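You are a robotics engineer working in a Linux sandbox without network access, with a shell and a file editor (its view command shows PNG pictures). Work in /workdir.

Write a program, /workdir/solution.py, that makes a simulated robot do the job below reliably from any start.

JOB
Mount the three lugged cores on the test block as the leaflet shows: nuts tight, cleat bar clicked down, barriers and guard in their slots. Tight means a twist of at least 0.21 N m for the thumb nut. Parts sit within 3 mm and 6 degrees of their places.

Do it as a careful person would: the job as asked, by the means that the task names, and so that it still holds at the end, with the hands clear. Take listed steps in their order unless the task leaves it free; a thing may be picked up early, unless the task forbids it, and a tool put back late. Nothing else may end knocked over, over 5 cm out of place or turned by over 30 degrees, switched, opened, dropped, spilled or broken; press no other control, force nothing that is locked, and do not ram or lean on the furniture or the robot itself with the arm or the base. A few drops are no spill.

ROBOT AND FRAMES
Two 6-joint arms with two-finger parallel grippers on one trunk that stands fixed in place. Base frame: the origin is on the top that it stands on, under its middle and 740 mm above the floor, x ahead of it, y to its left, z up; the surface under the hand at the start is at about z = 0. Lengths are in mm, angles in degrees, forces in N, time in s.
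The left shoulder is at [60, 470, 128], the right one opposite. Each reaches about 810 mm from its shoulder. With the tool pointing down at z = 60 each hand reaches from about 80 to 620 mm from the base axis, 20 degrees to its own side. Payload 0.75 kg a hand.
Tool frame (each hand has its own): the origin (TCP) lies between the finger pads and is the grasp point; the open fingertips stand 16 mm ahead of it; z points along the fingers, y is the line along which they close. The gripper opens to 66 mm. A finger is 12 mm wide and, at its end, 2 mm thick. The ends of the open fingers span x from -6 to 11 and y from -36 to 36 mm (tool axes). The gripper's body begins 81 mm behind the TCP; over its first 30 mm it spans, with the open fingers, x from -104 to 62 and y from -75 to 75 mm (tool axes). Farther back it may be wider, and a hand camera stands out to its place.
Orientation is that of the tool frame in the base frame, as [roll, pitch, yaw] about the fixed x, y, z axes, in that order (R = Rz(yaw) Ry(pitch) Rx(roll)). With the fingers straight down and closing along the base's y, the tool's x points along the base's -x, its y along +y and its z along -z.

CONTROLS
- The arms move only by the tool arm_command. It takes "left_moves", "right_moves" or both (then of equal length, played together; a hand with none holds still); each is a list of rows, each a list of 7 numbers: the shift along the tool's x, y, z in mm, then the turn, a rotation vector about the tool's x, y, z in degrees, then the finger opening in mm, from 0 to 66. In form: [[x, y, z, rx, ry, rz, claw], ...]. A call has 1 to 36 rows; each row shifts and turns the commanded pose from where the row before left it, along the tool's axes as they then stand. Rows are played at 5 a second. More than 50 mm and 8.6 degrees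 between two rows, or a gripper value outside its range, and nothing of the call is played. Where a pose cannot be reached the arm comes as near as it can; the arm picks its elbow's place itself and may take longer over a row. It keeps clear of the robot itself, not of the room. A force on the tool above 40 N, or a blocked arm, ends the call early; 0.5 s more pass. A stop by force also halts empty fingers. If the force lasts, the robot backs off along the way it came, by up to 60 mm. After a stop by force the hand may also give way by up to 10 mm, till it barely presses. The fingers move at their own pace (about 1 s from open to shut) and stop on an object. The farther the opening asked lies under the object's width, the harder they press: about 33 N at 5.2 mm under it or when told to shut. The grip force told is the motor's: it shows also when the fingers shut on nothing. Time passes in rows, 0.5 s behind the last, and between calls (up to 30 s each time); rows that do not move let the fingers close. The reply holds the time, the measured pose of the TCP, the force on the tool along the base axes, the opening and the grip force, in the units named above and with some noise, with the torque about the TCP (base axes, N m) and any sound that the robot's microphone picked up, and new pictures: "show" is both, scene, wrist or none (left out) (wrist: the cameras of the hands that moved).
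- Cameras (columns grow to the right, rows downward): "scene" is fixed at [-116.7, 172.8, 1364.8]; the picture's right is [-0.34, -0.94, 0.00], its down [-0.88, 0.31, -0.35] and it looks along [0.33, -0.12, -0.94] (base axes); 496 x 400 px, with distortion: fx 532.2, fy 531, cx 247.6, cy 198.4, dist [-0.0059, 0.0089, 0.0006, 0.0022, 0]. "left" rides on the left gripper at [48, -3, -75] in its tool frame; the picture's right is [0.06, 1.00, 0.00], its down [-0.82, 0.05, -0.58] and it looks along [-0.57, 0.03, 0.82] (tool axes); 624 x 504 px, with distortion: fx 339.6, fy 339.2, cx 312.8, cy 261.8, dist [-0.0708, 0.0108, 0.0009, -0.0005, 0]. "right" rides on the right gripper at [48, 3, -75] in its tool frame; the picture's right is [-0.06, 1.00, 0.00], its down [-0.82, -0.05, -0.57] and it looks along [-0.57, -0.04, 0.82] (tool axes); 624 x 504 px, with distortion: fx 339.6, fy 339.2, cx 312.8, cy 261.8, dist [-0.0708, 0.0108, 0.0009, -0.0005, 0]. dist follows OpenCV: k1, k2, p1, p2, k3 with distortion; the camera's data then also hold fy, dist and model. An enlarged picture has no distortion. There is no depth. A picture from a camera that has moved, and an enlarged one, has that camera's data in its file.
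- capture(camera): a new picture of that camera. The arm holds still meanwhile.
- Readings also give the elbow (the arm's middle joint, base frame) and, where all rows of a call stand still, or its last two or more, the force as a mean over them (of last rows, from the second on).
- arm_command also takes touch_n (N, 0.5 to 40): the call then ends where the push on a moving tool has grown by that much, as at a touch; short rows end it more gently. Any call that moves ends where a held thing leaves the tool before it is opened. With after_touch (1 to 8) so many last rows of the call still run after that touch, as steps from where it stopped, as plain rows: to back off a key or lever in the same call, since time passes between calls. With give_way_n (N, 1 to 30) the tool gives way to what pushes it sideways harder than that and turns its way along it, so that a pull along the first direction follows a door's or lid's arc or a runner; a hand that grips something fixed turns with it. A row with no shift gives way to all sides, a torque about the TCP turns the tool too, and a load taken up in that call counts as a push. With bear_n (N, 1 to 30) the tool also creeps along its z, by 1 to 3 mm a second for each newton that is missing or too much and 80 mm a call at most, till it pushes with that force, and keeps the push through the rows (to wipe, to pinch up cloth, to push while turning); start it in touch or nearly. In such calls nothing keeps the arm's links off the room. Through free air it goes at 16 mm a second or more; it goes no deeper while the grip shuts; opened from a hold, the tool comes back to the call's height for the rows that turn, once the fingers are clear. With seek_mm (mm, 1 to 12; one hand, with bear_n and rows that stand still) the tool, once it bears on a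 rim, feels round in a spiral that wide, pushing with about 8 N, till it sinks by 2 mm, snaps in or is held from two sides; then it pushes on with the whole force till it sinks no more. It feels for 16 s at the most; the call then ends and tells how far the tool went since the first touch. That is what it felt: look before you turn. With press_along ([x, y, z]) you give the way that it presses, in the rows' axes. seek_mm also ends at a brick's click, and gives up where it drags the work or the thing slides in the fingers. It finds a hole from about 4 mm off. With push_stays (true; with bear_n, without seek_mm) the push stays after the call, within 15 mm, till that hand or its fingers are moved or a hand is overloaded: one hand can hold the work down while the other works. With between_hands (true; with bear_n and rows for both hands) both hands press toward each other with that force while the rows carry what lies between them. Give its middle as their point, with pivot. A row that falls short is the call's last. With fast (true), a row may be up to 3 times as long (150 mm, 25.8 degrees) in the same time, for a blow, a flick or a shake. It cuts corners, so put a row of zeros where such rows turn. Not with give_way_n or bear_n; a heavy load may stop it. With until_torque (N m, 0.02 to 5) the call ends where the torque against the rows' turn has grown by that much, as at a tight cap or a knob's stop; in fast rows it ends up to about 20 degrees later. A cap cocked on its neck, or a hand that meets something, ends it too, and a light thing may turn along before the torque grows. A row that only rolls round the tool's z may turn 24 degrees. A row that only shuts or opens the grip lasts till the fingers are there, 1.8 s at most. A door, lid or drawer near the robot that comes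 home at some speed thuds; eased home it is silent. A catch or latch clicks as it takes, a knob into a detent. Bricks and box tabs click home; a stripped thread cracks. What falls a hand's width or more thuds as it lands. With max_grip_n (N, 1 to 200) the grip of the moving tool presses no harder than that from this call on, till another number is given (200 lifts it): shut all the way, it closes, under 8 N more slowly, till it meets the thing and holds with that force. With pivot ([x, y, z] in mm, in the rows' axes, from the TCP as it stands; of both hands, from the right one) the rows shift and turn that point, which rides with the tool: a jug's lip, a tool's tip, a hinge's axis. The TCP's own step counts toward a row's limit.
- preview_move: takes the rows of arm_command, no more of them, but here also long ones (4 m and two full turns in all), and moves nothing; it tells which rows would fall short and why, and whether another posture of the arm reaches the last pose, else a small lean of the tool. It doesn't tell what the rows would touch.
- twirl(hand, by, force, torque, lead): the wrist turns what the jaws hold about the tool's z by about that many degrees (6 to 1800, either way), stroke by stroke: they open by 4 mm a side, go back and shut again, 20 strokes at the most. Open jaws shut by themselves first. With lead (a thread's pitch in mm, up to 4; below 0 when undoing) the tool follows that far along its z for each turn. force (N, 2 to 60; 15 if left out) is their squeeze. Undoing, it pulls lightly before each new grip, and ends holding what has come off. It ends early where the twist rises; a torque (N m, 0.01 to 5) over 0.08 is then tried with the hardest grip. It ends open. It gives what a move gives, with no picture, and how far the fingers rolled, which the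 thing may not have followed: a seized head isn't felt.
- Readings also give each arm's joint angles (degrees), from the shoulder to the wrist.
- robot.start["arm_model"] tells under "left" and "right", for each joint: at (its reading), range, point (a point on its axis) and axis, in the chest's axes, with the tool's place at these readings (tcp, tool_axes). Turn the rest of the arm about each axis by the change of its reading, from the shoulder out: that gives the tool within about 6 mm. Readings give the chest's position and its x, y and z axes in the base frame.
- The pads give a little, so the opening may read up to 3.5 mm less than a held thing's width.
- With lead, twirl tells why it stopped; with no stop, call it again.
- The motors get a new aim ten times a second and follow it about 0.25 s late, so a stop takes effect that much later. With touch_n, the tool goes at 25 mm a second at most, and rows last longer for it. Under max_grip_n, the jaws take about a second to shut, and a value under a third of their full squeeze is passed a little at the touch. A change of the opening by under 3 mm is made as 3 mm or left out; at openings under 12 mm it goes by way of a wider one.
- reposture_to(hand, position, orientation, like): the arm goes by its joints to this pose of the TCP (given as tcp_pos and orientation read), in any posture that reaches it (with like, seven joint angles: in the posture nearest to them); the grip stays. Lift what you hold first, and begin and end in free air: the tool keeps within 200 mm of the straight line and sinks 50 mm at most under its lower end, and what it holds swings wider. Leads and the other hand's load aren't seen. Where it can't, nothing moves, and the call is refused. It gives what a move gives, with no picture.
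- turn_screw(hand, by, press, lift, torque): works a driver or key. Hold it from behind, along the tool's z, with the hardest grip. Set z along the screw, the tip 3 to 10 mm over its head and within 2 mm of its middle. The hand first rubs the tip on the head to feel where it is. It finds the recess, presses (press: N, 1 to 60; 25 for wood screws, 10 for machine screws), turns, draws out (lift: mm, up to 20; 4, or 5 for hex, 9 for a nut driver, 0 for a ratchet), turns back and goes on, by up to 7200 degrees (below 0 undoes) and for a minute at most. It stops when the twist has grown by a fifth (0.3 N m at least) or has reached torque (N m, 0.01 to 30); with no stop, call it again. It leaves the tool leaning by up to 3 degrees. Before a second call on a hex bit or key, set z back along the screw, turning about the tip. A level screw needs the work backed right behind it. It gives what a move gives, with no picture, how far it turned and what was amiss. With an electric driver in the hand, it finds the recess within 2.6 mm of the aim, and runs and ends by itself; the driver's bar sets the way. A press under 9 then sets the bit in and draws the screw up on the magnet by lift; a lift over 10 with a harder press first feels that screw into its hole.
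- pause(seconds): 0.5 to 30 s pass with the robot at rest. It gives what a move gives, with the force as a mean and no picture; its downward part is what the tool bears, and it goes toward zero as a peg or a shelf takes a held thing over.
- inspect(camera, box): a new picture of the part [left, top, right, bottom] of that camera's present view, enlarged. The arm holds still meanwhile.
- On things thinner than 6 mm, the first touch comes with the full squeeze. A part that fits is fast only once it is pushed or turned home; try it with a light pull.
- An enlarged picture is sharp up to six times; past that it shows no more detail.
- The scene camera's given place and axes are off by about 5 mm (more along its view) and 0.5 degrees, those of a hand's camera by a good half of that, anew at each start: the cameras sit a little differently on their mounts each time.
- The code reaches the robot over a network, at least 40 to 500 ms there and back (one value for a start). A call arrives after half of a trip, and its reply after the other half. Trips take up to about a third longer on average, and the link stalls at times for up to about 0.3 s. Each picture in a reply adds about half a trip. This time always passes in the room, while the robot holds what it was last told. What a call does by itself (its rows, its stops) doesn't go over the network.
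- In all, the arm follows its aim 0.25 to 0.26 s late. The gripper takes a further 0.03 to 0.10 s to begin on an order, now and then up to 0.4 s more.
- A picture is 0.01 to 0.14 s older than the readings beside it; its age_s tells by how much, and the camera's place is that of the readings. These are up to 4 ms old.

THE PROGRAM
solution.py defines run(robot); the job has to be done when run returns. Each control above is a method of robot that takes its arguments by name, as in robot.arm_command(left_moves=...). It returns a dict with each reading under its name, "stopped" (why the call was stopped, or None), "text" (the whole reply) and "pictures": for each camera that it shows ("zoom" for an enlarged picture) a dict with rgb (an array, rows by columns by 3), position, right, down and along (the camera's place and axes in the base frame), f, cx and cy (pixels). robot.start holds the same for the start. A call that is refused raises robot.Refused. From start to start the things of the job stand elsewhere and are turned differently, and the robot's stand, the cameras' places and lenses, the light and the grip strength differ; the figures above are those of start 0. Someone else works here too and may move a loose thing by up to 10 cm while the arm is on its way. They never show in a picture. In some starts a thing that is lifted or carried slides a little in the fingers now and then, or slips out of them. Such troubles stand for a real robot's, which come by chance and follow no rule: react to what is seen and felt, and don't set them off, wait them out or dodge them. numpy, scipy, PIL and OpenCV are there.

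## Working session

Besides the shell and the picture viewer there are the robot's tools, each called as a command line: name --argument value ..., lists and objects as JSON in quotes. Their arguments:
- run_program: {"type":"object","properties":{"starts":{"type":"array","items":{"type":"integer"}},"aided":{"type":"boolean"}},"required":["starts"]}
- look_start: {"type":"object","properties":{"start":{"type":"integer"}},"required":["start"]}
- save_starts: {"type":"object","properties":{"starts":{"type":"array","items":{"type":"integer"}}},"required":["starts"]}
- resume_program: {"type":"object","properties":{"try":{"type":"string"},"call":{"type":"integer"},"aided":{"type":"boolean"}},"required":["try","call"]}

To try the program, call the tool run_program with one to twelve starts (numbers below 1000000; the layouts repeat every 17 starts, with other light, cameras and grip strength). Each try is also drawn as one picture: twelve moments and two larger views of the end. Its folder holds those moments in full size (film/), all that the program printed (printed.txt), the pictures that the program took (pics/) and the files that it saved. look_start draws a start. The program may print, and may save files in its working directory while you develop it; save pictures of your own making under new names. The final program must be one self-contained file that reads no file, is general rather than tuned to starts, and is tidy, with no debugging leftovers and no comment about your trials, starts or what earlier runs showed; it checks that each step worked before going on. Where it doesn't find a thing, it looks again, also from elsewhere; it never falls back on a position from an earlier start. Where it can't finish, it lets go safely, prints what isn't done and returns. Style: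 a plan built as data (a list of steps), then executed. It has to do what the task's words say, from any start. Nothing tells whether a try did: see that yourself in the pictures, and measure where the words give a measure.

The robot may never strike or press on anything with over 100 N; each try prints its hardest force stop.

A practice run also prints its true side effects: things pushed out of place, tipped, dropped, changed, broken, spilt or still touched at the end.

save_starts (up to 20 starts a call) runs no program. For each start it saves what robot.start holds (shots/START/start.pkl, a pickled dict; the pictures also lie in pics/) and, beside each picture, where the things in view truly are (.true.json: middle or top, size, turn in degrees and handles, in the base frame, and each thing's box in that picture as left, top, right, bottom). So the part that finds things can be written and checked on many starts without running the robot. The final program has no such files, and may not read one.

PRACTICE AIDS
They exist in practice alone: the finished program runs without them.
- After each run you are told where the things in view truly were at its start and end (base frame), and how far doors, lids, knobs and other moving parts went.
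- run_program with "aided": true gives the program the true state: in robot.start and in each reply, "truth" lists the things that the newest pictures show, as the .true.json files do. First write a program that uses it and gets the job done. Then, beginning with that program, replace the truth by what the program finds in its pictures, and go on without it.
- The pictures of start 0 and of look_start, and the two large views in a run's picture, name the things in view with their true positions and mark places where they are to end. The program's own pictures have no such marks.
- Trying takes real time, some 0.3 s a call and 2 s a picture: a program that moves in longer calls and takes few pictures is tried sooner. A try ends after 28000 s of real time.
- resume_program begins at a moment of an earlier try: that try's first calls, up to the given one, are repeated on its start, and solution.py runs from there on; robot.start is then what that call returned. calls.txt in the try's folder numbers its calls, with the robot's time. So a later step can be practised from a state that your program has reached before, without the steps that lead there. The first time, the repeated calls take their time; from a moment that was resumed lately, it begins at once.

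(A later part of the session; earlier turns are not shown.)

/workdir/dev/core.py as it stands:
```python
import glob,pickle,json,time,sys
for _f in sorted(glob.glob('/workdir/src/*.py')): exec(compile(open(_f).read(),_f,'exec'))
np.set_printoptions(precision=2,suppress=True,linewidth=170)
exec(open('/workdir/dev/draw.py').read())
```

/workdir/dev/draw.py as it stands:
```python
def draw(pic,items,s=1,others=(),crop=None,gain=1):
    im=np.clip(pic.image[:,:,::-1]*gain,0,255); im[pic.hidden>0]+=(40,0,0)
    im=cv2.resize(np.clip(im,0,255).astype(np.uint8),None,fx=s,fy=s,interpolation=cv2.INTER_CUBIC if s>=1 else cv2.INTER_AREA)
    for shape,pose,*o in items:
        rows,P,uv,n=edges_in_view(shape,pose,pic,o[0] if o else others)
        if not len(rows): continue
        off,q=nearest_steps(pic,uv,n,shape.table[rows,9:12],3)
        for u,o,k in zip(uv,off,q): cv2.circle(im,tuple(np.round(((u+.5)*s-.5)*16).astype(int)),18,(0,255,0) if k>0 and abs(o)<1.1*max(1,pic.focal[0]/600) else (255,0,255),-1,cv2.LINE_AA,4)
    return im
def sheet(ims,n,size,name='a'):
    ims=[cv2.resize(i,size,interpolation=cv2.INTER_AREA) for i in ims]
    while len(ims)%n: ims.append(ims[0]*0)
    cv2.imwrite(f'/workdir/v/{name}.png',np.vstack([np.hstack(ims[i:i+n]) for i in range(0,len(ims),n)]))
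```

```bash
cd /workdir && cat dev/off.py && cat dev/harness.py && tail -60 runs/075_start3043/log.txt | cut -c1-220
```

```text
"""offline bench from a state file"""
exec(open('/workdir/dev/core.py').read())
def P(T): return 'None' if T is None else '(%.0f %.0f %.0f | %.0f t%.0f)'%(*T[:3,3],yaw_of(T),tilt_of(T))
def TW(t): return '('+' '.join('%.1f'%x for x in t)+')'
def load(path):
    st=pickle.load(open(glob.glob('/workdir/runs/'+path)[0],'rb')); b=Bench.__new__(Bench); b.__dict__.update(st['bench']); b.robot=None; b.hands=[]
    b.parts=[Part(k) for k in KINDS for _ in range(k.count)]
    for p,d in zip(b.parts,st['parts']): p.__dict__.update(d); p.failed_holds=[]
    for d,held in zip(st['hands'],st['held']):
        h=Hand.__new__(Hand); h.__dict__.update(d); h.robot=None; h.held=held and (b.parts[held[0]],held[1]); b.hands.append(h)
    return b
def why(hand,grasp,place,obstacles,lift=None):
    lift=LIFT if lift is None else lift
    tool=place@grasp.pose
    ps=[arm_joints(hand.shoulder,shift(z=h)@tool) for h in (0,lift)]
    if any(j is None for j in ps): return 'far'
    for k,j in enumerate(ps):
        if hand.leeway(j)<0:
            r=(j-hand.offsets)*(hand.sign,1,1,1,1,1); lw=np.minimum(r-JOINT_RANGE[0],JOINT_RANGE[1]-r)
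            return 'joint%d@%d'%(lw.argmin(),k)
    if height_over_table(tool,grasp.width)<1: return 'table'
    op=min(grasp.width+8,OPEN); arms=[hand.bodies(j,op) for j in ps]
    if min(clearance(solids(a[2:]),obstacles) for a in arms)<=0: return 'obst'
    if min(clearance(solids(a[4:]),solids(a[:2]))-22 for a in arms)<=0: return 'self'
    if height_over_table(tool,op)<=.5: return 'table2'
    return 'ok'
"""dev harness: logs, overlays, checkpoints"""
import glob,pickle,json,time,sys,os,traceback
for _f in sorted(glob.glob('/workdir/src/*.py')): exec(compile(open(_f).read(),_f,'exec'))
np.set_printoptions(precision=2,suppress=True,linewidth=170)
exec(open('/workdir/dev/draw.py').read())
LOG=open('log.txt','w',buffering=1); os.makedirs('p',exist_ok=True)
class Rec:
    def __init__(s,robot): s._r=robot; s.start=robot.start; s.Refused=robot.Refused; s.n=0; s.t=0; s.truth=robot.start.get('truth'); s.npic=0
    def __getattr__(s,k):
        if k.startswith('__'): raise AttributeError(k)
        def f(**kw):
            r=getattr(s._r,k)(**kw); s.n+=1; s.t=r.get('time_s',s.t); s.truth=r.get('truth') or s.truth
            if k!='capture': CALLS.append((s.n,k,kw,{a:b for a,b in r.items() if a not in('pictures','truth')}))
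            if k!='capture':
                side='left' if 'left_moves' in kw or kw.get('hand')=='left' else 'right'
                odd=[l for l in r['text'].split('\n') if not any(l.startswith(a) for a in ('time_s','left_','right_','chest')) and 'joints allow' not in l and 'stops so far' not in l]
                opt={a:b for a,b in kw.items() if not a.endswith('_moves') and a!='show'}
                if VERBOSE or odd and odd!=[''] or r.get('stopped'): log(f'  {k}',side,r.get(side+'_tcp_pos') if r.get('stopped') else '',opt or '',len(kw.get(side+'_moves',[])),'STOP '+str(r['stopped']) if r.get('stopped') else '',' | '.join(odd)[:400],'F',r.get(side+'_ft_force'),'T',r.get(side+'_torque'),'w',r.get(side+'_grip_width'))
            return r
        return f
VERBOSE=False; CALLS=[]
REC=None
def log(*a): print(f'[{REC.n} {REC.t:.0f}]',*a,file=LOG)
def P(T): 
    return 'None' if T is None else '(%.1f %.1f %.1f | %.1f t%.1f)'%(*T[:3,3],yaw_of(T),tilt_of(T))
def TW(t): return '('+' '.join('%.1f'%x for x in t)+')'
def name_of(shape):
    for k in KINDS:
        if k.shape is shape: return k.name
        if k.fallen and k.fallen.shape is shape: return k.name+'*'
    return 'block' if shape is BLOCK else 'holder' if shape is STOCKED_HOLDER else 'fingers'
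FITS=[]; LASTFIT=[None]
_fit_shape=fit_shape
def fit_shape(shape,pictures,guess,prior,reaches=(8,5,3,2),others=(),start=None):
    f=_fit_shape(shape,pictures,guess,prior,reaches,others,start)
    pic=pictures[-1]; LASTFIT[0]=f
    if not hasattr(pic,'n'): pic.n=REC.n
    if len(pictures)==1 or 0: FITS.append((pic.n,name_of(shape),guess,f.pose,f.seen,f.met,[(name_of(s) if s is not LEAFLET else None,p) for s,p in others]))
    return f
_picture=Hand.picture
def picture(self,data):
    p=_picture(self,data); p.n=REC.n; os.makedirs('p',exist_ok=True)
    pickle.dump(dict(jpg=cv2.imencode('.png',np.asarray(data['rgb'],np.uint8))[1],data={k:v for k,v in data.items() if k!='rgb'},pose=p.pose,hidden=cv2.imencode('.png',p.hidden)[1],table=p.table,tool=self.tool,side=self.side,width=self.width,truth=REC.truth),open(f'p/{p.n}.pkl','wb'))
    return p
Hand.picture=picture
def wrap_log(cls,name,after=None,before=None):
    old=getattr(cls,name)
    def f(*a,**k):
        if before: before(*a,**k)
        try: r=old(*a,**k)
        except Trouble as e:
            if not getattr(e,'logged',0): log('TROUBLE in',name,':',e); e.logged=1
            raise
        if after: after(r,*a,**k)
        return r
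    setattr(cls,name,f)
def start(robot):
    global REC
    REC=Rec(robot); return REC
def finish(): pickle.dump(FITS,open('fits.pkl','wb'))
wrap_log(Calibration,'add',lambda r,c,h,p,f,of_block=True: log('cal',h.side,f.met,f.seen,TW(between(c.block,f.pose)) if of_block else TW(to_twist(f.pose))))
wrap_log(Bench,'calibrate',lambda r,b,g: log('calibrated',r,P(b.block),'from',P(g),*[TW(h.offsets) for h in b.hands]))
wrap_log(Bench,'spot',lambda r,b,part,p,g,radius=30: log('spot',part.kind.name,P(g),'->',P(r.pose if part.kind.accepts(r) else None),[(f[5],f[4]) for f in FITS if f[0]==p.n and f[1]==part.kind.name]))
def _sv(p,b):
    p.n=REC.n; pickle.dump((p.image.astype(np.uint8),{k:v for k,v in p.__dict__.items() if k!='image'},b.block,b.leaflet,REC.truth),open(f'p/s{p.n}.pkl','wb'))
wrap_log(Bench,'overview',_sv)
wrap_log(Bench,'move')
wrap_log(Carry,'pick_up',before=lambda c: log('PICK',c.kind.name,c.hand.side,'grasp',TW(to_twist(c.grasp.pose)),'cost %.1f %.1f'%(c.leg.pick.cost,c.leg.drop.cost),'open',c.leg.pick.opening,c.leg.drop.opening,P(c.leg.pick.place),'->',P(c.leg.drop.place),'' if c.leg.last else 'RELAY'))
wrap_log(Carry,'sight_part',lambda r,c,place,reaches: log(' part',TW(between(place,FITS[-1][3])),FITS[-1][5],FITS[-1][4]))
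def _hl(r,c,p,**k):
    if c.edge_on: return
    fs=[f for f in FITS[-80:] if f[0]==p.n and f[1].strip('*')==c.kind.name]; b=max(fs,key=lambda f:f[5]**2/max(f[4],1)); log(' hold',TW(to_twist(c.hand.held[1]@c.grasp.pose)),fs[0][5],fs[0][4],*(('slid',b[5],b[4]) if len(fs)>1 else ()),'w',c.hand.width)
wrap_log(Carry,'sight_hold',_hl)
wrap_log(Carry,'sight_both',lambda r,c: None if c.part.fallen and c.on_block is None else log('   block',TW(between(c.bench.block,FITS[-1][3])) if c.on_block is not None else '',FITS[-1][5],FITS[-1][4],'part off',TW(between(c.place,c.pose))))
def _as(r,c):
    fs=[f for f in FITS[-80:] if f[0]==FITS[-1][0]]; ps=[f for f in fs if f[1]!='block']; b=max(ps,key=lambda f:f[5]**2/max(f[4],1))
    log(' ASIDE bias',TW(to_twist(c.bias)),ps[0][5],ps[0][4],*(('slid',b[5],b[4]) if len(ps)>1 else ()),fs[0][1],TW(between(c.bench.block,fs[0][3])),fs[0][5],fs[0][4],'pic',FITS[-1][0])
wrap_log(Carry,'sight_from_aside',_as)
wrap_log(Carry,'go_in',lambda r,c,e: log(' GO_IN',r,TW(between(c.place,c.pose)),'F',c.hand.reply[c.hand.side+'_ft_force']))
N0=[0]
wrap_log(Hand,'settle',before=lambda *a,**k: N0.__setitem__(0,REC.n),after=lambda r,h,pose,point=NONE,**k: log(' settled',REC.n-N0[0],'el %.0f'%h.joints[2],TW(apply(h.tool,point)-apply(pose,point)),TW(between(pose,h.tool)[3:])))
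wrap_log(Hand,'lower_to',lambda r,h,z,**k: log(' lowered %.1f'%(h.tool[2,3]-z),r,'F',h.reply[h.side+'_ft_force']))
def save_state(b,name):
    hs=b.hands; rb=b.robot
    st=dict(hands=[{k:v for k,v in h.__dict__.items() if k not in('robot','held','reply')} for h in hs],held=[h.held and (b.parts.index(h.held[0]),h.held[1]) for h in hs],bench={k:v for k,v in b.__dict__.items() if k not in('robot','hands','parts','calm_scene')},calm=b.calm_scene and dict(image=b.calm_scene.image.astype(np.uint8),table=b.calm_scene.table),parts=[{k:v for k,v in p.__dict__.items() if k not in('kind','failed_holds')} for p in b.parts],n=REC.n)
    pickle.dump(st,open(f'state_{name}.pkl','wb')); log('STATE',name)
def load_state(robot,path):
    st=pickle.load(open(glob.glob('/workdir/runs/'+path)[0],'rb')); b=Bench.__new__(Bench); b.__dict__.update(st['bench']); b.robot=robot; b.hands=[]; b.calm_scene=None
    if st.get('calm'): b.calm_scene=Picture.__new__(Picture); b.calm_scene.__dict__.update(st['calm'])
    b.parts=[Part(k) for k in KINDS for _ in range(k.count)]
    for p,d in zip(b.parts,st['parts']): p.__dict__.update(d); p.failed_holds=[]
    for d,held in zip(st['hands'],st['held']):
        h=Hand.__new__(Hand); h.__dict__.update(d); h.robot=robot; h.held=held and (b.parts[held[0]],held[1]); b.hands.append(h)
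    for h in b.hands:
        if h.side+'_tcp_pos' in robot.start: h.read(robot.start)
    REC.n=st['n']; return b
MOVES=[]
_follow=Hand.follow
def follow(self,path,*a,**o):
    q0,s0=self.joints,self.drag; r=_follow(self,path,*a,**o)
    if len(path): MOVES.append((REC.n,self.side,q0,s0,np.array(path),self.joints,self.drag,r,sys._getframe(1).f_code.co_name,sys._getframe(2).f_code.co_name,self.reply[self.side+'_ft_force']))
    return r
Hand.follow=follow
def finish(): pickle.dump(FITS,open('fits.pkl','wb')); pickle.dump(MOVES,open('moves.pkl','wb')); pickle.dump(({a:b for a,b in REC.start.items() if a not in('pictures','truth')},CALLS),open('calls.pkl','wb'))
def wrap_fn(name,after=None,before=None):
    old=globals()[name]
    def f(*a,**k):
        if before: before(*a,**k)
        try: r=old(*a,**k)
        except Trouble as e:
            if not getattr(e,'logged',0): log('TROUBLE in',name,':',e); e.logged=1
            raise
        if after: after(r,*a,**k)
        return r
    globals()[name]=f
SEEN=set(); ON_STEP=[]
def _step(b,step):
    if step not in SEEN:
        SEEN.add(step); save_state(b,str(PLAN.index(step)))
        for f in ON_STEP: f(b,step)
    log('STEP',step.name)
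wrap_fn('mount',before=_step)
wrap_fn('check',lambda r,b,h,part,ob: log(' CHECK',part.kind.name,TW(between(b.block@ob,part.kind.nearest_turn(part.pose,b.block@ob))),FITS[-1][5],FITS[-1][4]))
wrap_log(Tightening,'run',before=lambda t: log('TIGHTEN',t.hand.side,TW(to_twist(t.grasp.pose)),t.middle,t.sweep,'h %.1f'%t.height))
TWISTS=[]
wrap_log(Tightening,'swing',lambda r,t,a,b,o,**k: TWISTS.append('%.2f'%t.hand.twist) if o==0 else None)
wrap_log(Hand,'play',lambda r,h,rows,**k: TWISTS.append('%.2f/%.0f'%(h.twist,np.linalg.norm(r[h.side+'_ft_force']))) if TWISTS and '|' in TWISTS else None)
wrap_log(Tightening,'draw_tight',lambda r,t: (log(' tight',r,'h %.1f fr %.2f'%(t.height,np.median(t.frictions)),*TWISTS),TWISTS.clear()),before=lambda t: TWISTS.append('|'))
wrap_log(Hand,'press',lambda r,h,n,**k: log(' pressed',n,P(h.tool),h.reply[h.side+'_ft_force']))
def truth_near(kind,pose):
    ts=REC.truth or []; ts=ts.get('things',[]) if isinstance(ts,dict) else ts
    ts=[t for t in ts if kind.name.split()[-1] in t['name'] and 'centre' in t]
    if not ts or pose is None: return 'truth',[(t['centre'],t.get('tilt')) for t in ts]
    t=min(ts,key=lambda t:np.linalg.norm(np.array(t['centre'])-apply(pose,kind.middle))); return 'truth',t['centre'],t.get('tilt'),TW(apply(pose,kind.middle))
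def _fa(r,shape,pics,starts,alikes,others):
    for p in pics: FITS.append((p.n,name_of(shape),r.pose,r.pose,r.seen,r.met,[(name_of(s) if s is not LEAFLET else None,q) for s,q in others]))
    log(' anyhow',name_of(shape),[p.n for p in pics],len(starts),P(r.pose),r.met,r.seen)
wrap_fn('fit_anyhow',_fa)
wrap_log(Bench,'find_fallen',lambda r,b,part,point,tries=2: log('FALLEN',part.kind.name,TW(point),'->',P(part.pose),part.fallen,truth_near(part.kind,part.pose)))
_run=run
def run(robot,state=None):
    global PLAN
    robot=start(robot)
    try:
        if state:
            b=load_state(robot,state)
            for p in b.parts:
                if p.mounted is True: p.mounted=min((s for s in PLAN if s.kind is p.kind),key=lambda s:gap(b.block@s.place,p.pose)[0]).name
            carry_out(b)
        else: _run(robot)
    except Trouble as e: log('END',e)
    except Exception: log(traceback.format_exc()); raise
    finally: log('FINISHED'); finish()
[3 10] cal left 98 100 (2.8 0.5 1.5 -0.0 0.0 0.4)
[3 10] cal right 99 100 (-2.1 1.9 1.7 -0.1 -0.1 0.0)
[5 16] cal left 491 589 (-16.9 12.7 -1.8 2.9 2.2 -2.9)
[7 20] cal left 454 604 (-0.3 0.4 -0.0 0.2 0.1 0.1)
[9 26] cal left 540 612 (1.1 1.2 0.4 0.1 -0.1 -0.1)
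[11 34] cal left 531 600 (0.1 0.2 -0.4 0.1 0.1 -0.0)
[13 42] cal left 386 551 (-0.2 -0.2 -0.0 0.0 0.0 -0.0)
[15 49] cal left 555 619 (0.1 0.1 0.1 0.1 0.1 -0.0)
[18 60] cal right 453 598 (9.2 12.5 -3.8 0.1 -2.5 -1.8)
[20 66] cal right 508 611 (-0.9 0.9 1.1 -0.1 -0.1 0.2)
[22 75] cal right 520 600 (-0.2 -0.2 0.2 -0.1 -0.1 0.1)
[24 82] cal right 450 626 (0.5 0.2 -0.4 0.2 -0.1 -0.3)
[26 89] cal right 506 617 (-0.1 0.1 -0.0 0.2 -0.1 -0.1)
[28 97] cal right 388 553 (-0.8 0.0 0.9 0.1 0.2 -0.1)
[28 97] calibrated True (331.9 1.2 0.0 | -89.8 t0.0) from (322.0 -8.0 0.0 | -90.0 t0.0) (1.8 0.0 -0.1 -3.5 -0.2 -1.2) (-0.4 -0.2 0.1 1.2 -2.0 -3.2)
[28 97] STATE 0
[28 97] STEP red core on its stud
[32 110] spot guard (336.0 20.0 0.0 | 11.0 t0.0) -> (333.0 20.2 -0.3 | 10.3 t0.1) [(128, 128), (128, 128), (76, 126), (91, 127), (97, 129), (39, 129), (24, 129)]
[35 120] spot holder (380.0 -256.0 0.0 | 114.0 t0.0) -> (381.1 -256.8 0.4 | 114.2 t0.2) [(104, 126), (177, 218), (104, 126), (47, 132), (177, 218), (25, 208), (64, 126), (56, 127), (69, 126), (104, 126), (63, 218), (177,
[37 122] spot barrier (393.5 -284.1 12.5 | 114.2 t0.2) -> (392.7 -283.5 12.4 | 114.4 t0.6) [(49, 55)]
[39 125] spot barrier (368.9 -229.4 12.4 | 114.2 t0.2) -> (368.0 -228.5 12.4 | 114.5 t1.1) [(50, 55)]
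[41 128] spot cleat bar (486.7 -241.3 0.0 | 84.0 t0.0) -> (486.6 -240.2 -0.1 | 83.2 t0.8) [(176, 186), (176, 186), (101, 173), (176, 186), (176, 186), (176, 186), (176, 186)]
[44 136] spot red core (368.0 356.0 0.0 | -109.0 t0.0) -> (367.1 360.3 -0.8 | -109.6 t0.3) [(112, 112), (112, 112), (65, 65), (46, 112), (40, 87), (112, 112), (112, 112), (112, 112), (112, 112)]
[46 140] spot yellow core (357.3 229.3 0.0 | -73.0 t0.0) -> (355.1 231.1 -0.2 | -73.2 t0.1) [(116, 116), (116, 116), (70, 114), (40, 84), (39, 114), (116, 116), (116, 116), (116, 116), (116, 116)]
[48 144] spot blue core (138.7 238.7 0.0 | -168.0 t0.0) -> (136.6 238.1 -1.1 | -167.5 t0.2) [(112, 112), (112, 112), (65, 65), (21, 116), (42, 70), (112, 112), (112, 112), (112, 112), (112, 112)]
[51 155] spot thumb nut (140.0 -337.3 0.0 | -1.0 t0.0) -> (137.0 -332.8 -1.0 | -3.6 t0.2) [(61, 66), (61, 66), (62, 66), (61, 66), (61, 66), (62, 66)]
[53 160] spot thumb nut (326.7 -428.0 0.0 | -1.0 t0.0) -> (323.2 -424.5 0.2 | -1.0 t0.1) [(63, 66), (63, 66), (62, 66), (63, 66), (62, 66), (63, 66)]
[55 165] spot thumb nut (478.7 -97.3 0.0 | -1.0 t0.0) -> (476.9 -97.5 0.1 | -1.0 t0.1) [(62, 67), (62, 67), (62, 67), (62, 67), (62, 67), (62, 67)]
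[55 165] PICK guard left grasp (3.0 0.0 93.0 0.0 180.0 0.0) cost 0.3 0.0 open 38 38 (333.0 20.2 0.0 | 10.3 t0.0) -> (330.0 480.0 0.0 | 0.0 t0.0) 
[58 176]  part (-0.0 0.2 -0.0 0.0 -0.0 -0.0) 128 128
[60 178]  part (0.3 -1.3 0.1 -0.2 -0.1 0.0) 127 127
[66 188]  settled 5 el 55 (-0.7 -0.6 0.4) (-0.6 0.5 0.1)
[68 192]  lowered -0.7 True F [3.5, -5.8, 2.5]
[72 197]  hold (0.5 0.4 -1.5 0.2 -0.3 -0.0) 72 72 w 15.3
[74 204]  hold (0.5 0.4 -1.5 0.2 -0.3 -0.0) 72 72 w 15.3
[74 204]    block  72 72 part off (-2.1 2.2 55.2 0.2 0.3 -0.0)
[76 206]  hold (0.5 0.4 -1.5 0.2 -0.3 -0.0) 72 72 w 15.3
[76 206]    block  72 72 part off (-0.4 -2.3 28.7 -0.1 -0.1 0.3)
[76 206]  ASIDE bias (0.0 0.0 0.0 0.0 0.0 0.0) 72 72 guard (-476.5 -0.8 28.7 0.1 -0.2 90.1) 72 72 pic 76
[78 208]  hold (0.5 0.4 -1.5 0.2 -0.3 -0.0) 72 72 w 15.3
[78 208]    block  72 72 part off (-0.6 3.3 20.7 0.2 0.1 -0.2)
[82 214]  settled 4 el 125 (0.4 0.5 -0.2) (0.2 -0.0 -0.1)
[85 218]  lowered 1.0 True F [2.2, -2.5, 13.4]
[86 218]  hold (0.5 0.4 -1.5 0.2 -0.3 -0.0) 72 72 w 15.3
[86 218]    block  72 72 part off (1.5 0.5 0.4 -0.2 -0.2 0.1)
[86 218]  GO_IN True (1.5 0.5 0.4 -0.2 -0.2 0.1) F [2.2, -2.5, 13.4]
[88 223] PICK red core left grasp (0.0 1.0 20.0 -127.3 127.3 0.0) cost 0.0 0.1 open 40 40 (367.1 360.3 0.0 | -109.6 t0.0) -> (313.7 76.2 32.0 | -89.8 t0.0) 
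[90 228] TROUBLE in sight_part : the red core is no longer where it was
[91 231] STEP red core on its stud
[100 254]  anyhow red core* [95, 97, 100] 70 (346.5 423.4 0.4 | -129.6 t0.2) 246 258
[106 278]  anyhow red core* [102, 104, 106] 70 (346.1 423.1 0.3 | -129.5 t0.5) 267 281
[106 278] FALLEN red core (346.5 423.4 7.5) -> (346.1 423.1 -0.1 | -129.5 t0.5) False ('truth', [])
[106 278] FALLEN red core (367.1 360.3 6.7) -> (346.1 423.1 -0.1 | -129.5 t0.5) False ('truth', [])
[106 278] TROUBLE in mount : neither hand can bring the guard there
[106 278] STEP red core on its stud
[115 314]  anyhow red core* [110, 112, 115] 70 (345.7 423.0 -0.1 | -129.5 t0.4) 258 270
[115 314] FALLEN red core (346.1 423.1 7.4) -> (345.7 423.0 -0.1 | -129.5 t0.4) False ('truth', [])
[115 314] TROUBLE in mount : neither hand can bring the guard there
[116 334] FINISHED
```

```bash
cd /workdir && cat src/f_ways.py && cat src/h_bench.py
```

```text
# ---------------------------------------------------------------------------------- finding ways

def solids(bodies):
    """Middles, axes and half sizes of all boxes of some bodies, each given as a pose and its boxes."""
    bodies = [(pose, boxes) for pose, boxes in bodies if len(boxes)]
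    return (np.vstack([apply(pose, boxes.mean(1)) for pose, boxes in bodies]),
            np.concatenate([np.broadcast_to(pose[:3, :3], (len(boxes), 3, 3)) for pose, boxes in bodies]),
            np.vstack([(boxes[:, 1] - boxes[:, 0]) / 2 for _, boxes in bodies]))


def clearance(first, second, enough=60.0):
    """The least distance between two sets of boxes, or a little less; below zero where they overlap."""
    (middles, axes, halves), (other_middles, other_axes, other_halves) = first, second
    apart = other_middles - middles[:, None]
    sizes = np.linalg.norm(halves, axis=1)[:, None] + np.linalg.norm(other_halves, axis=1)
    i, j = np.nonzero(np.linalg.norm(apart, axis=2) < sizes + enough)
    cosines = abs(axes[i].transpose(0, 2, 1) @ other_axes[j])
    apart, halves, other_halves = apart[i, j, None], halves[i], other_halves[j]
    gaps = np.stack([abs(apart @ axes[i])[:, 0] - halves - (cosines @ other_halves[..., None])[..., 0],
                     abs(apart @ other_axes[j])[:, 0] - other_halves - (halves[:, None] @ cosines)[:, 0]])
    return (np.linalg.norm(np.maximum(gaps, 0), axis=2) + np.minimum(gaps.max(2), 0)).max(0).min(initial=enough)


@cache
def gripper_corners(opening):
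    fingers = [finger_corners(opening, side) for side in (-1, 1)]
    return np.vstack([*fingers, *corners_of(gripper_boxes(opening)[:4] + [[-3], [3]])])


def height_over_table(tool, opening):
    """How far the gripper's lowest corner is above the table."""
    return apply(tool, gripper_corners(round(opening)))[:, 2].min()


def is_from_above(tool, opening):
    """Whether the fingers point down steeply enough, and at most graze the table."""
    return tool[2, 2] < -0.55 and height_over_table(tool, opening) > -1.2


def room_at_base(hand, joints):
    """How far the gripper is from the space that the robot keeps free round the arm's own base."""
    corners = apply(hand.pose_at(joints - hand.offsets), corners_of(gripper_boxes(OPEN)))
    x, y, z = (corners - hand.shoulder * (1, 1, 0)).T
    return np.hypot(np.maximum(np.hypot(x, y) - 80, 0), np.maximum(z - 70, 0)).min() - 27


def room_at(hand, joints, obstacles):
    """The clearance of the forearm, the gripper and what it holds, the table included."""
    bodies = hand.bodies(joints, hand.width)[2:]
    tool = bodies[-1][0]
    lowest = height_over_table(tool, hand.width)
    if hand.held:
        part, hold = hand.held
        bodies.append((tool @ hold, part.kind.shape.bulk))
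        lowest = min(lowest, apply(tool @ hold, corners_of(part.kind.shape.bulk))[..., 2].min())
    return min(clearance(solids(bodies), obstacles), lowest, room_at_base(hand, joints) + 12)


def drawn_in(hand, joints, height, radius):
    """The same posture of the hand, raised to a height and drawn toward the shoulder as needed."""
    pose = hand.pose_at(joints)
    pose[2, 3] = max(pose[2, 3], height)
    outward = turn(2, joints[0])[:3, 0]
    first = max((pose[:3, 3] - hand.shoulder) @ outward - radius, 0)
    for back in np.arange(first, first + 300, 20):
        found = hand.joints_for(shift(*-back * outward) @ pose)
        if found is not None:
            return found
    return joints


def find_way(hand, goal, obstacles):
    """Joint angles along the shortest clear way to a posture, spaced closely where room is tight."""
    levers, start, ways = np.array([9, 9, 7, 4, 4, 2.2]), hand.joints, []
    for height, radius in itertools.product((0, 110, 150, 190, 240, 300), (900, 450, 350, 270)):
        stops = [start, drawn_in(hand, start, height, radius), drawn_in(hand, goal, height, radius), goal]
        legs = [np.linspace(a, b, int(np.max(abs(b - a) * levers) / 9) + 2)[1:] for a, b in itertools.pairwise(stops)
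                if not np.allclose(a, b)]
        ways.append(np.vstack(legs or [goal]))
    ends, best = [room_at(hand, joints, obstacles) for joints in (start, goal)], (-np.inf, None, None)
    for way in sorted(ways, key=len):
        steps = np.arange(len(way))
        need = np.minimum(np.minimum(ends[0] + 1.5 * steps, ends[1] + 1.5 * steps[::-1]) - 1, 28)
        rooms = []
        for joints, wanted in zip(way, need):
            rooms.append(room_at(hand, joints, obstacles))
            if rooms[-1] - wanted <= best[0]:
                break
        else:
            best = (np.min(rooms - need), way, np.array(rooms))
            if best[0] >= 0:
                break
    _, way, rooms = best
    if rooms.min() < min(*ends, 4) - 2:
        raise Trouble(f"the {hand.side} arm has no clear way")
    speeds = np.minimum(np.clip(rooms / 14, 1, 4), 1 + np.minimum(np.arange(len(way)), np.arange(len(way))[::-1]) / 3)
    times = np.cumsum(1 / speeds)
    ticks = np.linspace(0, times[-1], int(times[-1]) + 1)[1:]
    return np.array([np.interp(ticks, times, angles) for angles in way.T]).T


@dataclass
class Reach:
    """A hand at a part's place: the part's pose, the tool's, and the opening that has room there."""
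    cost: float
    place: np.ndarray = None
    tool: np.ndarray = None
    opening: float = OPEN


def rate_reach(hand, grasp, place, obstacles, lift):
    """How well a hand can come straight down to hold a part at a place, and go up again."""
    tool = place @ grasp.pose
    if not is_from_above(tool, grasp.width):
        return Reach(np.inf)
    postures = [hand.joints_for(shift(z=height) @ tool) for height in (0, lift)]
    if any(joints is None for joints in postures):
        return Reach(np.inf)
    at_base = min(room_at_base(hand, joints) for joints in postures)
    if at_base < -13:
        return Reach(np.inf)
    leeways = [min(hand.leeway(joints), (170 - abs(joints[5])) / 3) for joints in postures]
    strain = (2 * ramp(min(leeways), 7, 0) ** 2 + 2.5 * ramp(postures[0][2], 75, 25) ** 2 + abs(postures[0][5]) / 900
              + 4 * abs(tool[2, 1]) + 11 * ramp(at_base, 8, -13) ** 2)
    options = []
    for spare, cost in ((22, 0), (14, 0.15), (8, 0.5)):
        opening = min(grasp.width + spare, OPEN)
        arms = [hand.bodies(joints, opening) for joints in postures]
        room = min(min(clearance(solids(arm[2:]), obstacles), clearance(solids(arm[4:]), solids(arm[:2])) - 22)
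                   for arm in arms)
        if room > -2 and is_from_above(tool, opening):
            cost += (2 * ramp(room, 14, 0) ** 2 + 6 * ramp(room, 0, -2)
                     + 2 * ramp(height_over_table(tool, opening), 1, -1.2))
            options.append(Reach(strain + cost, place, tool, opening))
        if room > 14 and options:
            break
    return min(options, key=lambda reach: reach.cost, default=Reach(np.inf))


def best_reach(hand, kind, grasp, place, obstacles, lift):
    return min((rate_reach(hand, grasp, turned, obstacles, lift) for turned in kind.turns(place)),
               key=lambda reach: reach.cost)


# ---------------------------------------------------------------------------------------- bench

def views_of(point, pitches, rolls=(0,)):
    """Ways to look down on a spot from all round, so that it lies at a point of the tool's frame."""
    return [Grasp(turn(2, yaw) @ DOWN @ turn(0, roll) @ turn(1, pitch) @ inverse(shift(*point)), OPEN,
                  (abs(pitch) + abs(roll)) / 30)
            for yaw, pitch, roll in grid(np.arange(0, 360, 30), pitches, rolls)]


PART_VIEWS = views_of((-45, 0, 140), (0, -18, 18, 36))
WIDE_VIEWS = views_of((-130, 0, 260), (0, -18, 18))
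BLOCK_VIEWS = views_of((-65, 0, 180), (-14, 0, 14, 28), (-16, 0, 16))
SIDE_VIEWS = views_of((-65, 0, 190), (-32, -22, 56, 66))
ON_TABLE = sureness((5, 5, 1.2), (0.7, 0.7, 5))


class Bench:
    """What is known about the things on the table, and the looks and moves that find it out."""

    def __init__(self, robot):
        self.robot = robot
        self.hands = [Hand(robot, side) for side in ("left", "right")]
        self.block = self.leaflet = self.calm_scene = None
        self.scene_error = np.eye(4)
        self.parts = [Part(kind) for kind in KINDS for _ in range(kind.count)]
        self.surveyed = False

    def things(self, *without):
        """Shapes and poses of what is known to be on the table."""
        things = [(BLOCK, self.block), (LEAFLET, self.leaflet)]
        things += [(part.kind.shape, part.pose) for part in self.parts if part not in without]
        return [(shape, pose) for shape, pose in things if pose is not None]

    def obstacles(self, *without, also=()):
        bodies = [(np.eye(4), STAND)] + [(pose, shape.bulk) for shape, pose in self.things(*without)]
        if not self.surveyed:
            bodies.append((np.eye(4), np.array([[(*TABLE_LOW, 0), (*TABLE_HIGH, 95)]])))
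        return solids([*bodies, *also])

    # Moving about

    def other(self, hand):
        return self.hands[hand is self.hands[0]]

    def move(self, hand, tool):
        goal = hand.joints_for(tool)
        if goal is None:
            raise Trouble(f"the {hand.side} arm can't reach that far")
        other = self.other(hand)
        obstacles = self.obstacles(also=other.bodies(other.joints, other.width))
        if not hand.follow(find_way(hand, goal, obstacles)):
            raise Trouble(f"the {hand.side} arm was stopped on its way")

    def park(self, hand):
        rest = shift(270, 490 * hand.sign, 270) @ DOWN
        if gap(hand.tool, rest)[0] > 40:
            self.move(hand, rest)

    def travel(self, hand, tool):
        self.park(self.other(hand))
        self.move(hand, tool)

    def view(self, point, views=PART_VIEWS, unlike=()):
        """A picture of a point by the hand that gets there best, from elsewhere than some other pictures."""
        obstacles, options = self.obstacles(), []
        for hand, view in itertools.product(self.hands, views):
            reach = rate_reach(hand, view, shift(*point), obstacles, 0)
            if reach.cost < np.inf and not hand.held:
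                way = np.linalg.norm(hand.joints_for(reach.tool) - hand.joints) / 400
                alike = sum(5 * ramp(gap(reach.tool @ hand.eye, other.pose)[0], 170, 0) for other in unlike)
                options.append((view.cost + reach.cost + way + alike, hand, reach.tool))
        if not options:
            return None
        _, hand, tool = min(options, key=lambda option: option[0])
        hand.opening = OPEN
        self.travel(hand, tool)
        return hand.look()

    def view_beside(self, holder, point):
        """The other hand's picture of what a hand holds, seen along its pinch as nearly as can be."""
        hand = self.other(holder)
        obstacles, options = self.obstacles(also=holder.bodies(holder.joints, holder.width)), []
        for view in SIDE_VIEWS:
            tool = shift(*point) @ view.pose
            joints = hand.joints_for(tool)
            if joints is not None and hand.leeway(joints) > 4 and room_at(hand, joints, obstacles) > 30:
                sight = unit(point - (tool @ hand.eye)[:3, 3])
                near = unit(point - hand.shoulder) @ sight
                options.append((abs(sight @ holder.tool[:3, 1]) + 0.5 * near, tool))
        if not options:
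            return None
        hand.opening = OPEN
        self.move(hand, max(options, key=lambda option: option[0])[1])
        picture = hand.look().without(holder.corners)
        self.park(hand)
        return picture

    def overview(self):
        """The scene camera's picture, with the arms out of the way and masked."""
        for hand in self.hands:
            self.park(hand)
        picture = Picture(self.robot.capture(camera="scene")["pictures"]["scene"])
        picture.pose = self.scene_error @ picture.pose
        picture.hide([*corners_of(STAND), *self.hands[0].corners, *self.hands[1].corners])
        picture.table = picture.table_colour()
        return picture

    # The block

    def prepare(self):
        """Finds the leaflet and the block, and calibrates both arms and all cameras on the block."""
        scene, yaws = self.overview(), np.arange(0, 360, 4)
        score, leaflet = find_shape(LEAFLET, scene, (-400, -500), (850, 500), 8, yaws)[0]
        self.leaflet, self.calm_scene = leaflet if score > 0.35 else None, scene
        from_elsewhere = (self.view((330, y, 0), WIDE_VIEWS) for y in (0, 200, -200))
        for picture in filter(None, itertools.chain([scene], from_elsewhere)):
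            for _, block in find_shape(BLOCK, picture, (80, -400), (560, 400), 6, yaws, count=2):
                if self.calibrate(block):
                    self.scene_error = shift(*(self.block - block)[:3, 3] * (picture is scene))
                    self.leaflet = None if self.leaflet is None else self.scene_error @ leaflet
                    return
        raise Trouble("the test block wasn't found", patience=2)

    def calibrate(self, block):
        calibration = Calibration(self.hands, block)
        for hand in self.hands:
            picture = Picture(self.robot.start["pictures"][hand.side])
            picture.pose = hand.eye
            fingers = fingers_shape(self.robot.start[f"{hand.side}_grip_width"])
            fit = fit_shape(fingers, [picture], np.eye(4), sureness(2.5, 0.25), (28, 20, 12, 6, 3, 2))
            if fit.share > 0.6:
                calibration.add(hand, picture, fit, of_block=False)
        for hand in self.hands:
            tried, good = [], 0
            while good < 6 and len(tried) < 3 + 2 * good:
                tool = self.next_block_view(hand, calibration.block, tried)
                if tool is None:
                    return False
                self.travel(hand, tool)
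                tried.append(hand.joints)
                picture = hand.look()
                fit = self.sight_block(picture, calibration.block)
                if fit.share > 0.5 and fit.met > 90:
                    calibration.add(hand, picture, fit)
                    calibration.solve()
                    good += 1
            if good < 4:
                return False
        self.block = calibration.block
        return True

    def next_block_view(self, hand, block, tried):
        """The easiest view of the block at first, then the one that differs most from those tried."""
        obstacles, options = self.obstacles(), []
        for view in BLOCK_VIEWS:
            tool = block @ shift(z=20) @ view.pose
            joints = hand.joints_for(tool)
            if joints is None or hand.leeway(joints) < 5 or abs(joints[5]) > 130:
                continue
            if room_at(hand, joints, obstacles) > 35:
                novelty = [np.linalg.norm((joints - other) * (2, 2, 2, 1, 1, 0.5)) for other in tried]
                options.append((min(novelty, default=-view.cost - abs(joints[5]) / 200), tool))
        return max(options, key=lambda option: option[0], default=(0, None))[1]

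    @staticmethod
    def sight_block(picture, guess):
        """Fits the block to a hand camera's picture, which may be some centimetres off."""
        middle, yaws = guess[:2, 3], yaw_of(guess) + np.arange(-12, 13, 3)
        starts = guess, find_shape(BLOCK, picture, middle - 60, middle + 60, 4, yaws)[0][1]
        fits = [fit_shape(BLOCK, [picture], start, sureness(20, 5), reaches) for start in starts
                for reaches in ((20, 14, 10, 7, 5, 3, 2), (10, 7, 5, 3, 2))]
        return max(fits, key=lambda fit: fit.met)

    def block_in(self, picture, *others):
        """The block's pose as a hand camera sees it from there, which cancels the arm's own errors."""
        fit = fit_shape(BLOCK, [picture], self.block, sureness(0.8, 0.2), (6, 4, 3, 2), [*self.things()[1:], *others])
        return fit.pose if fit.share > 0.45 and fit.met > 12 else self.block

    # The parts

    def block_slots(self):
        """The poses that a barrier has in the block's slots."""
        return [self.block @ shift(x, STUD_Y, SLOT_FLOOR) for x in (-INNER_SLOT, INNER_SLOT, -OUTER_SLOT, OUTER_SLOT)]

    def slots(self):
        """The same for the holder's slots, and once the work has begun, for all slots."""
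        holders = [part.pose for part in self.parts if part.kind is HOLDER and part.pose is not None]
        in_holders = [pose @ shift(x, 0, SLOT_FLOOR) for pose in holders for x in (-HOLDER_SLOT, HOLDER_SLOT)]
        return in_holders + (self.block_slots() if self.surveyed else [])

    def movable(self):
        """The loose parts that may be put elsewhere on the table."""
        return [part for part in self.parts
                if part.pose is not None and not part.mounted and part.kind not in (HOLDER, BARRIER)]

    def is_over_block(self, part):
        return clearance(solids([(part.pose, part.kind.shape.bulk)]), solids([(self.block, WORK_ROOM)])) < -8

    def is_taken(self, pose, part, kind):
        """Whether another part of that kind is known to be there."""
        return any(other is not part and other.kind is kind and other.pose is not None
                   and gap(other.pose, pose)[0] < 22 for other in self.parts)

    def spot(self, part, picture, guess, radius=30):
        """The best fit of the part near a guess in a hand camera's picture."""
        kind, middle = part.kind, guess[:2, 3]

        def fits_from(starts):
            return [fit_shape(shape, [picture], start, ON_TABLE, (10, 6, 4, 3, 2), self.things(part))
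                    for shape in ((kind.shape, STOCKED_HOLDER) if kind is HOLDER else (kind.shape,))
                    for start in starts if not self.is_taken(start, part, kind)]

        fits = fits_from([guess])
        if kind is not BARRIER:
            found = find_shape(kind.shape, picture, middle - radius, middle + radius, 3, kind.yaws, count=2)
            alikes = [alike for alike in kind.lookalikes if tilt_of(alike) < 1] or [np.eye(4)]
            fits += fits_from([pose @ alike for score, pose in found if score > 0.3 for alike in alikes])
            rough = max(fits, key=lambda fit: fit.merit, default=Fit(guess)).pose
            fits += fits_from([rough @ shift(x, y) for x, y in ((-7, 0), (7, 0), (0, -7), (0, 7))])
        return max(fits, key=lambda fit: (kind.accepts(fit), fit.merit), default=Fit(guess))

    def find(self, part, guesses):
        """Looks closely at one guess after another, in doubt from other sides too, until one is the part."""
        kind = part.kind
        for guess in guesses:
            pictures = []
            while len(pictures) < 3 and not self.is_taken(guess, part, kind):
                pictures.append(self.view(guess[:3, 3] + (0, 0, 10), unlike=pictures))
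                fit = self.spot(part, pictures[-1], guess) if pictures[-1] else Fit(guess)
                if kind.accepts(fit) and gap(fit.pose, guess)[0] < 30:
                    part.pose = fit.pose
                    return
                if not kind.accepts(fit, leniency=0.8):
                    break
                guess = fit.pose
        part.pose = None

    def unexplained(self, part, picture):
        """A picture without the known things that have one of a part's paints."""
        alike = [apply(pose, corners_of(shape.bulk)) for shape, pose in self.things(part)[1:]
                 if shape is LEAFLET or set(shape.main_paints) & set(part.kind.shape.main_paints)]
        return picture.without(np.vstack([corners_of(STAND), apply(self.block, corners_of(BLOCK_PAINTS)), *alike]))

    def find_fallen(self, part, point, tries=2):
        """Finds a part that may lie in any way near a point, from three sides."""
        kind, shape, others, pictures = part.kind, part.kind.fallen.shape, self.things(part), []
        likely, part.pose = [part.pose, *(self.slots() if kind is BARRIER else ())], None
        for _ in range(3):
            pictures += filter(None, [self.view(point, unlike=pictures)])
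        masked = [self.unexplained(part, picture) for picture in pictures]
        blobs = paint_blobs(shape, masked, (*point[:2] - 110, 2), (*point[:2] + 110, 110)) if pictures else []
        fits = [fit_shape(shape, pictures, pose, sureness(2, 6), (12, 8, 5, 3, 2), others)
                for pose in likely if pose is not None and not self.is_taken(pose, part, kind)]
        for blob in blobs[:2] or [None]:
            starts = poses_on_blob(shape, masked, blob, kind.fallen.rests) if blob else [fit.pose for fit in fits]
            fit = max([fit_anyhow(shape, pictures, starts, kind.lookalikes, others), *fits], key=lambda fit: fit.merit)
            pose = right_way_up(kind, fit.pose)
            if fit.share > 0.8 * kind.least_share and fit.met > 70 and not self.is_taken(pose, part, kind):
                part.pose = grounded(kind, pose)
                part.fallen = not self.stands_well(kind, part.pose)
                self.set_leaflet_behind(part)
                middle = apply(part.pose, kind.middle)
                if tries > 1 and np.linalg.norm((middle - point)[:2]) > 45:
                    self.find_fallen(part, middle, tries - 1)
                return

    def set_leaflet_behind(self, part):
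        """The leaflet's place is known only roughly, but it can't be where a part was seen to lie."""
        body = solids([(part.pose, part.kind.shape.boxes)])
        poses = [] if self.leaflet is None else [self.leaflet @ shift(y=y) for y in range(0, 25, 2)]
        self.leaflet = next((pose for pose in poses if clearance(body, solids([(pose, LEAFLET.bulk)])) > 1),
                            self.leaflet)

    def stands_well(self, kind, pose):
        """Whether a part is upright on the table, or a barrier in a slot."""
        if kind is BARRIER:
            return tilt_of(pose) < 18 and any(gap(pose, slot)[0] < 5 for slot in self.slots())
        return tilt_of(pose) < 15 and kind.shape.heights(pose)[1] < kind.shape.heights(np.eye(4))[1] + 3

    def look_again(self, part):
        """Whatever has moved a round part may also have rolled it over, which one picture doesn't always show."""
        part.last_seen = apply(part.pose, part.kind.middle)
        if part.fallen or part.kind in (NUT, *CORES.values()):
            self.find_fallen(part, part.last_seen)
        else:
            self.find(part, [part.pose])

    def search_upright(self, picture):
        """Follows up what looks like the missing parts in a wide picture."""
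        if self.leaflet is not None:
            picture = picture.without(apply(self.leaflet, corners_of(LEAFLET.bulk)))
        for kind in KINDS:
            missing = [part for part in self.missing() if part.kind is kind and not part.fallen]
            if missing:
                guesses = iter(self.slots() if kind is BARRIER else self.hunt(kind, picture))
                for part in missing:
                    self.find(part, guesses)

    def search_fallen(self, part, picture, tried):
        """Follows up the nearest patches of a part's paints in a wide picture."""
        blobs = paint_blobs(part.kind.fallen.shape, [picture], (*TABLE_LOW, 16), (*TABLE_HIGH, 16))
        points = [points.mean(0) for _, points in blobs if len(points) < 1500]
        for point in sorted(points, key=lambda point: np.linalg.norm(point - part.last_seen))[:3]:
            if part.pose is None and all(np.linalg.norm(point - other) > 40 for other in tried):
                tried.append(point)
                self.find_fallen(part, point)

    def lost(self):
        return [part for part in self.missing() if part.last_seen is not None and part.kind.fallen]

    def missing(self):
        return [part for part in self.parts if part.pose is None]

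    def hunt(self, kind, picture):
        """Likely poses of a kind of part; those that lie on other known things come last."""
        if kind is HOLDER:
            picture = picture.without(apply(self.block, corners_of(BLOCK.bulk)))
        found = find_shape(kind.shape, picture, TABLE_LOW, TABLE_HIGH, 4, kind.yaws, count=4 * kind.count + 2)
        others = solids([(pose, shape.bulk) for shape, pose in self.things() if shape is not LEAFLET])
        ranked = [(score - 0.3 * (clearance(solids([(pose, kind.shape.boxes)]), others) < -2), pose)
                  for score, pose in found if score > kind.least_score]
        return [pose for _, pose in sorted(ranked, key=lambda item: -item[0])]

    def take_stock(self, needed):
        """Finds the parts that are missing or no longer where they were."""
        scene, picture, tried = self.overview(), None, []
        for part in self.parts:
            if not part.mounted and part.pose is not None and (part.doubtful or not still_there(part, scene)):
                self.look_again(part)
            part.doubtful = False
        self.search_upright(scene)
        for part in self.lost():
            changes = scene.changes_since(self.calm_scene)
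            self.search_fallen(part, changes.without([*self.hands[0].corners, *self.hands[1].corners]), tried)
        for point in [*[(*part.last_seen[:2], 0) for part in self.lost()] * 2, self.block[:3, 3], *SWEEP]:
            if not any(part.kind is needed or part.fallen or not self.surveyed for part in self.missing()):
                break
            picture = self.view(point, WIDE_VIEWS, unlike=[picture] if picture else ())
            if picture:
                self.search_upright(picture)
                for part in self.lost():
                    self.search_fallen(part, self.unexplained(part, picture), tried)
        for part in self.missing():
            part.last_seen = self.block[:3, 3] if part.last_seen is None else part.last_seen
        if not (self.surveyed and self.missing()):
            self.calm_scene = scene
        self.surveyed = True


def right_way_up(kind, pose):
    """A barrier is the same either way up."""
    return pose @ shift(z=2 * kind.middle[2]) @ turn(0, 180) if kind is BARRIER and pose[2, 2] < 0 else pose


def grounded(kind, pose):
    """A pose that was measured as about touching the table, put exactly so."""
    lowest = kind.fallen.shape.heights(pose)[0]
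    return shift(z=-lowest) @ pose if lowest < 3.5 else pose


def still_there(part, scene):
    """Whether the scene picture shows a loose part where it was, or doesn't show that place."""
    middle, yaws = part.pose[:2, 3], yaw_of(part.pose) + np.array([-6, 0, 6])
    scores, shown = paint_scores(part.kind.shape, scene, middle - 12, middle + 12, 3, yaws, part.pose[2, 3])
    return part.fallen or shown.min() < 0.7 or scores.max() > 0.7 * part.kind.least_score


SWEEP = [(x, side * y, 0) for side in (1, -1)
         for x, y in ((380, 560), (520, 330), (280, 330), (100, 220), (200, 0), (470, 80))]
```

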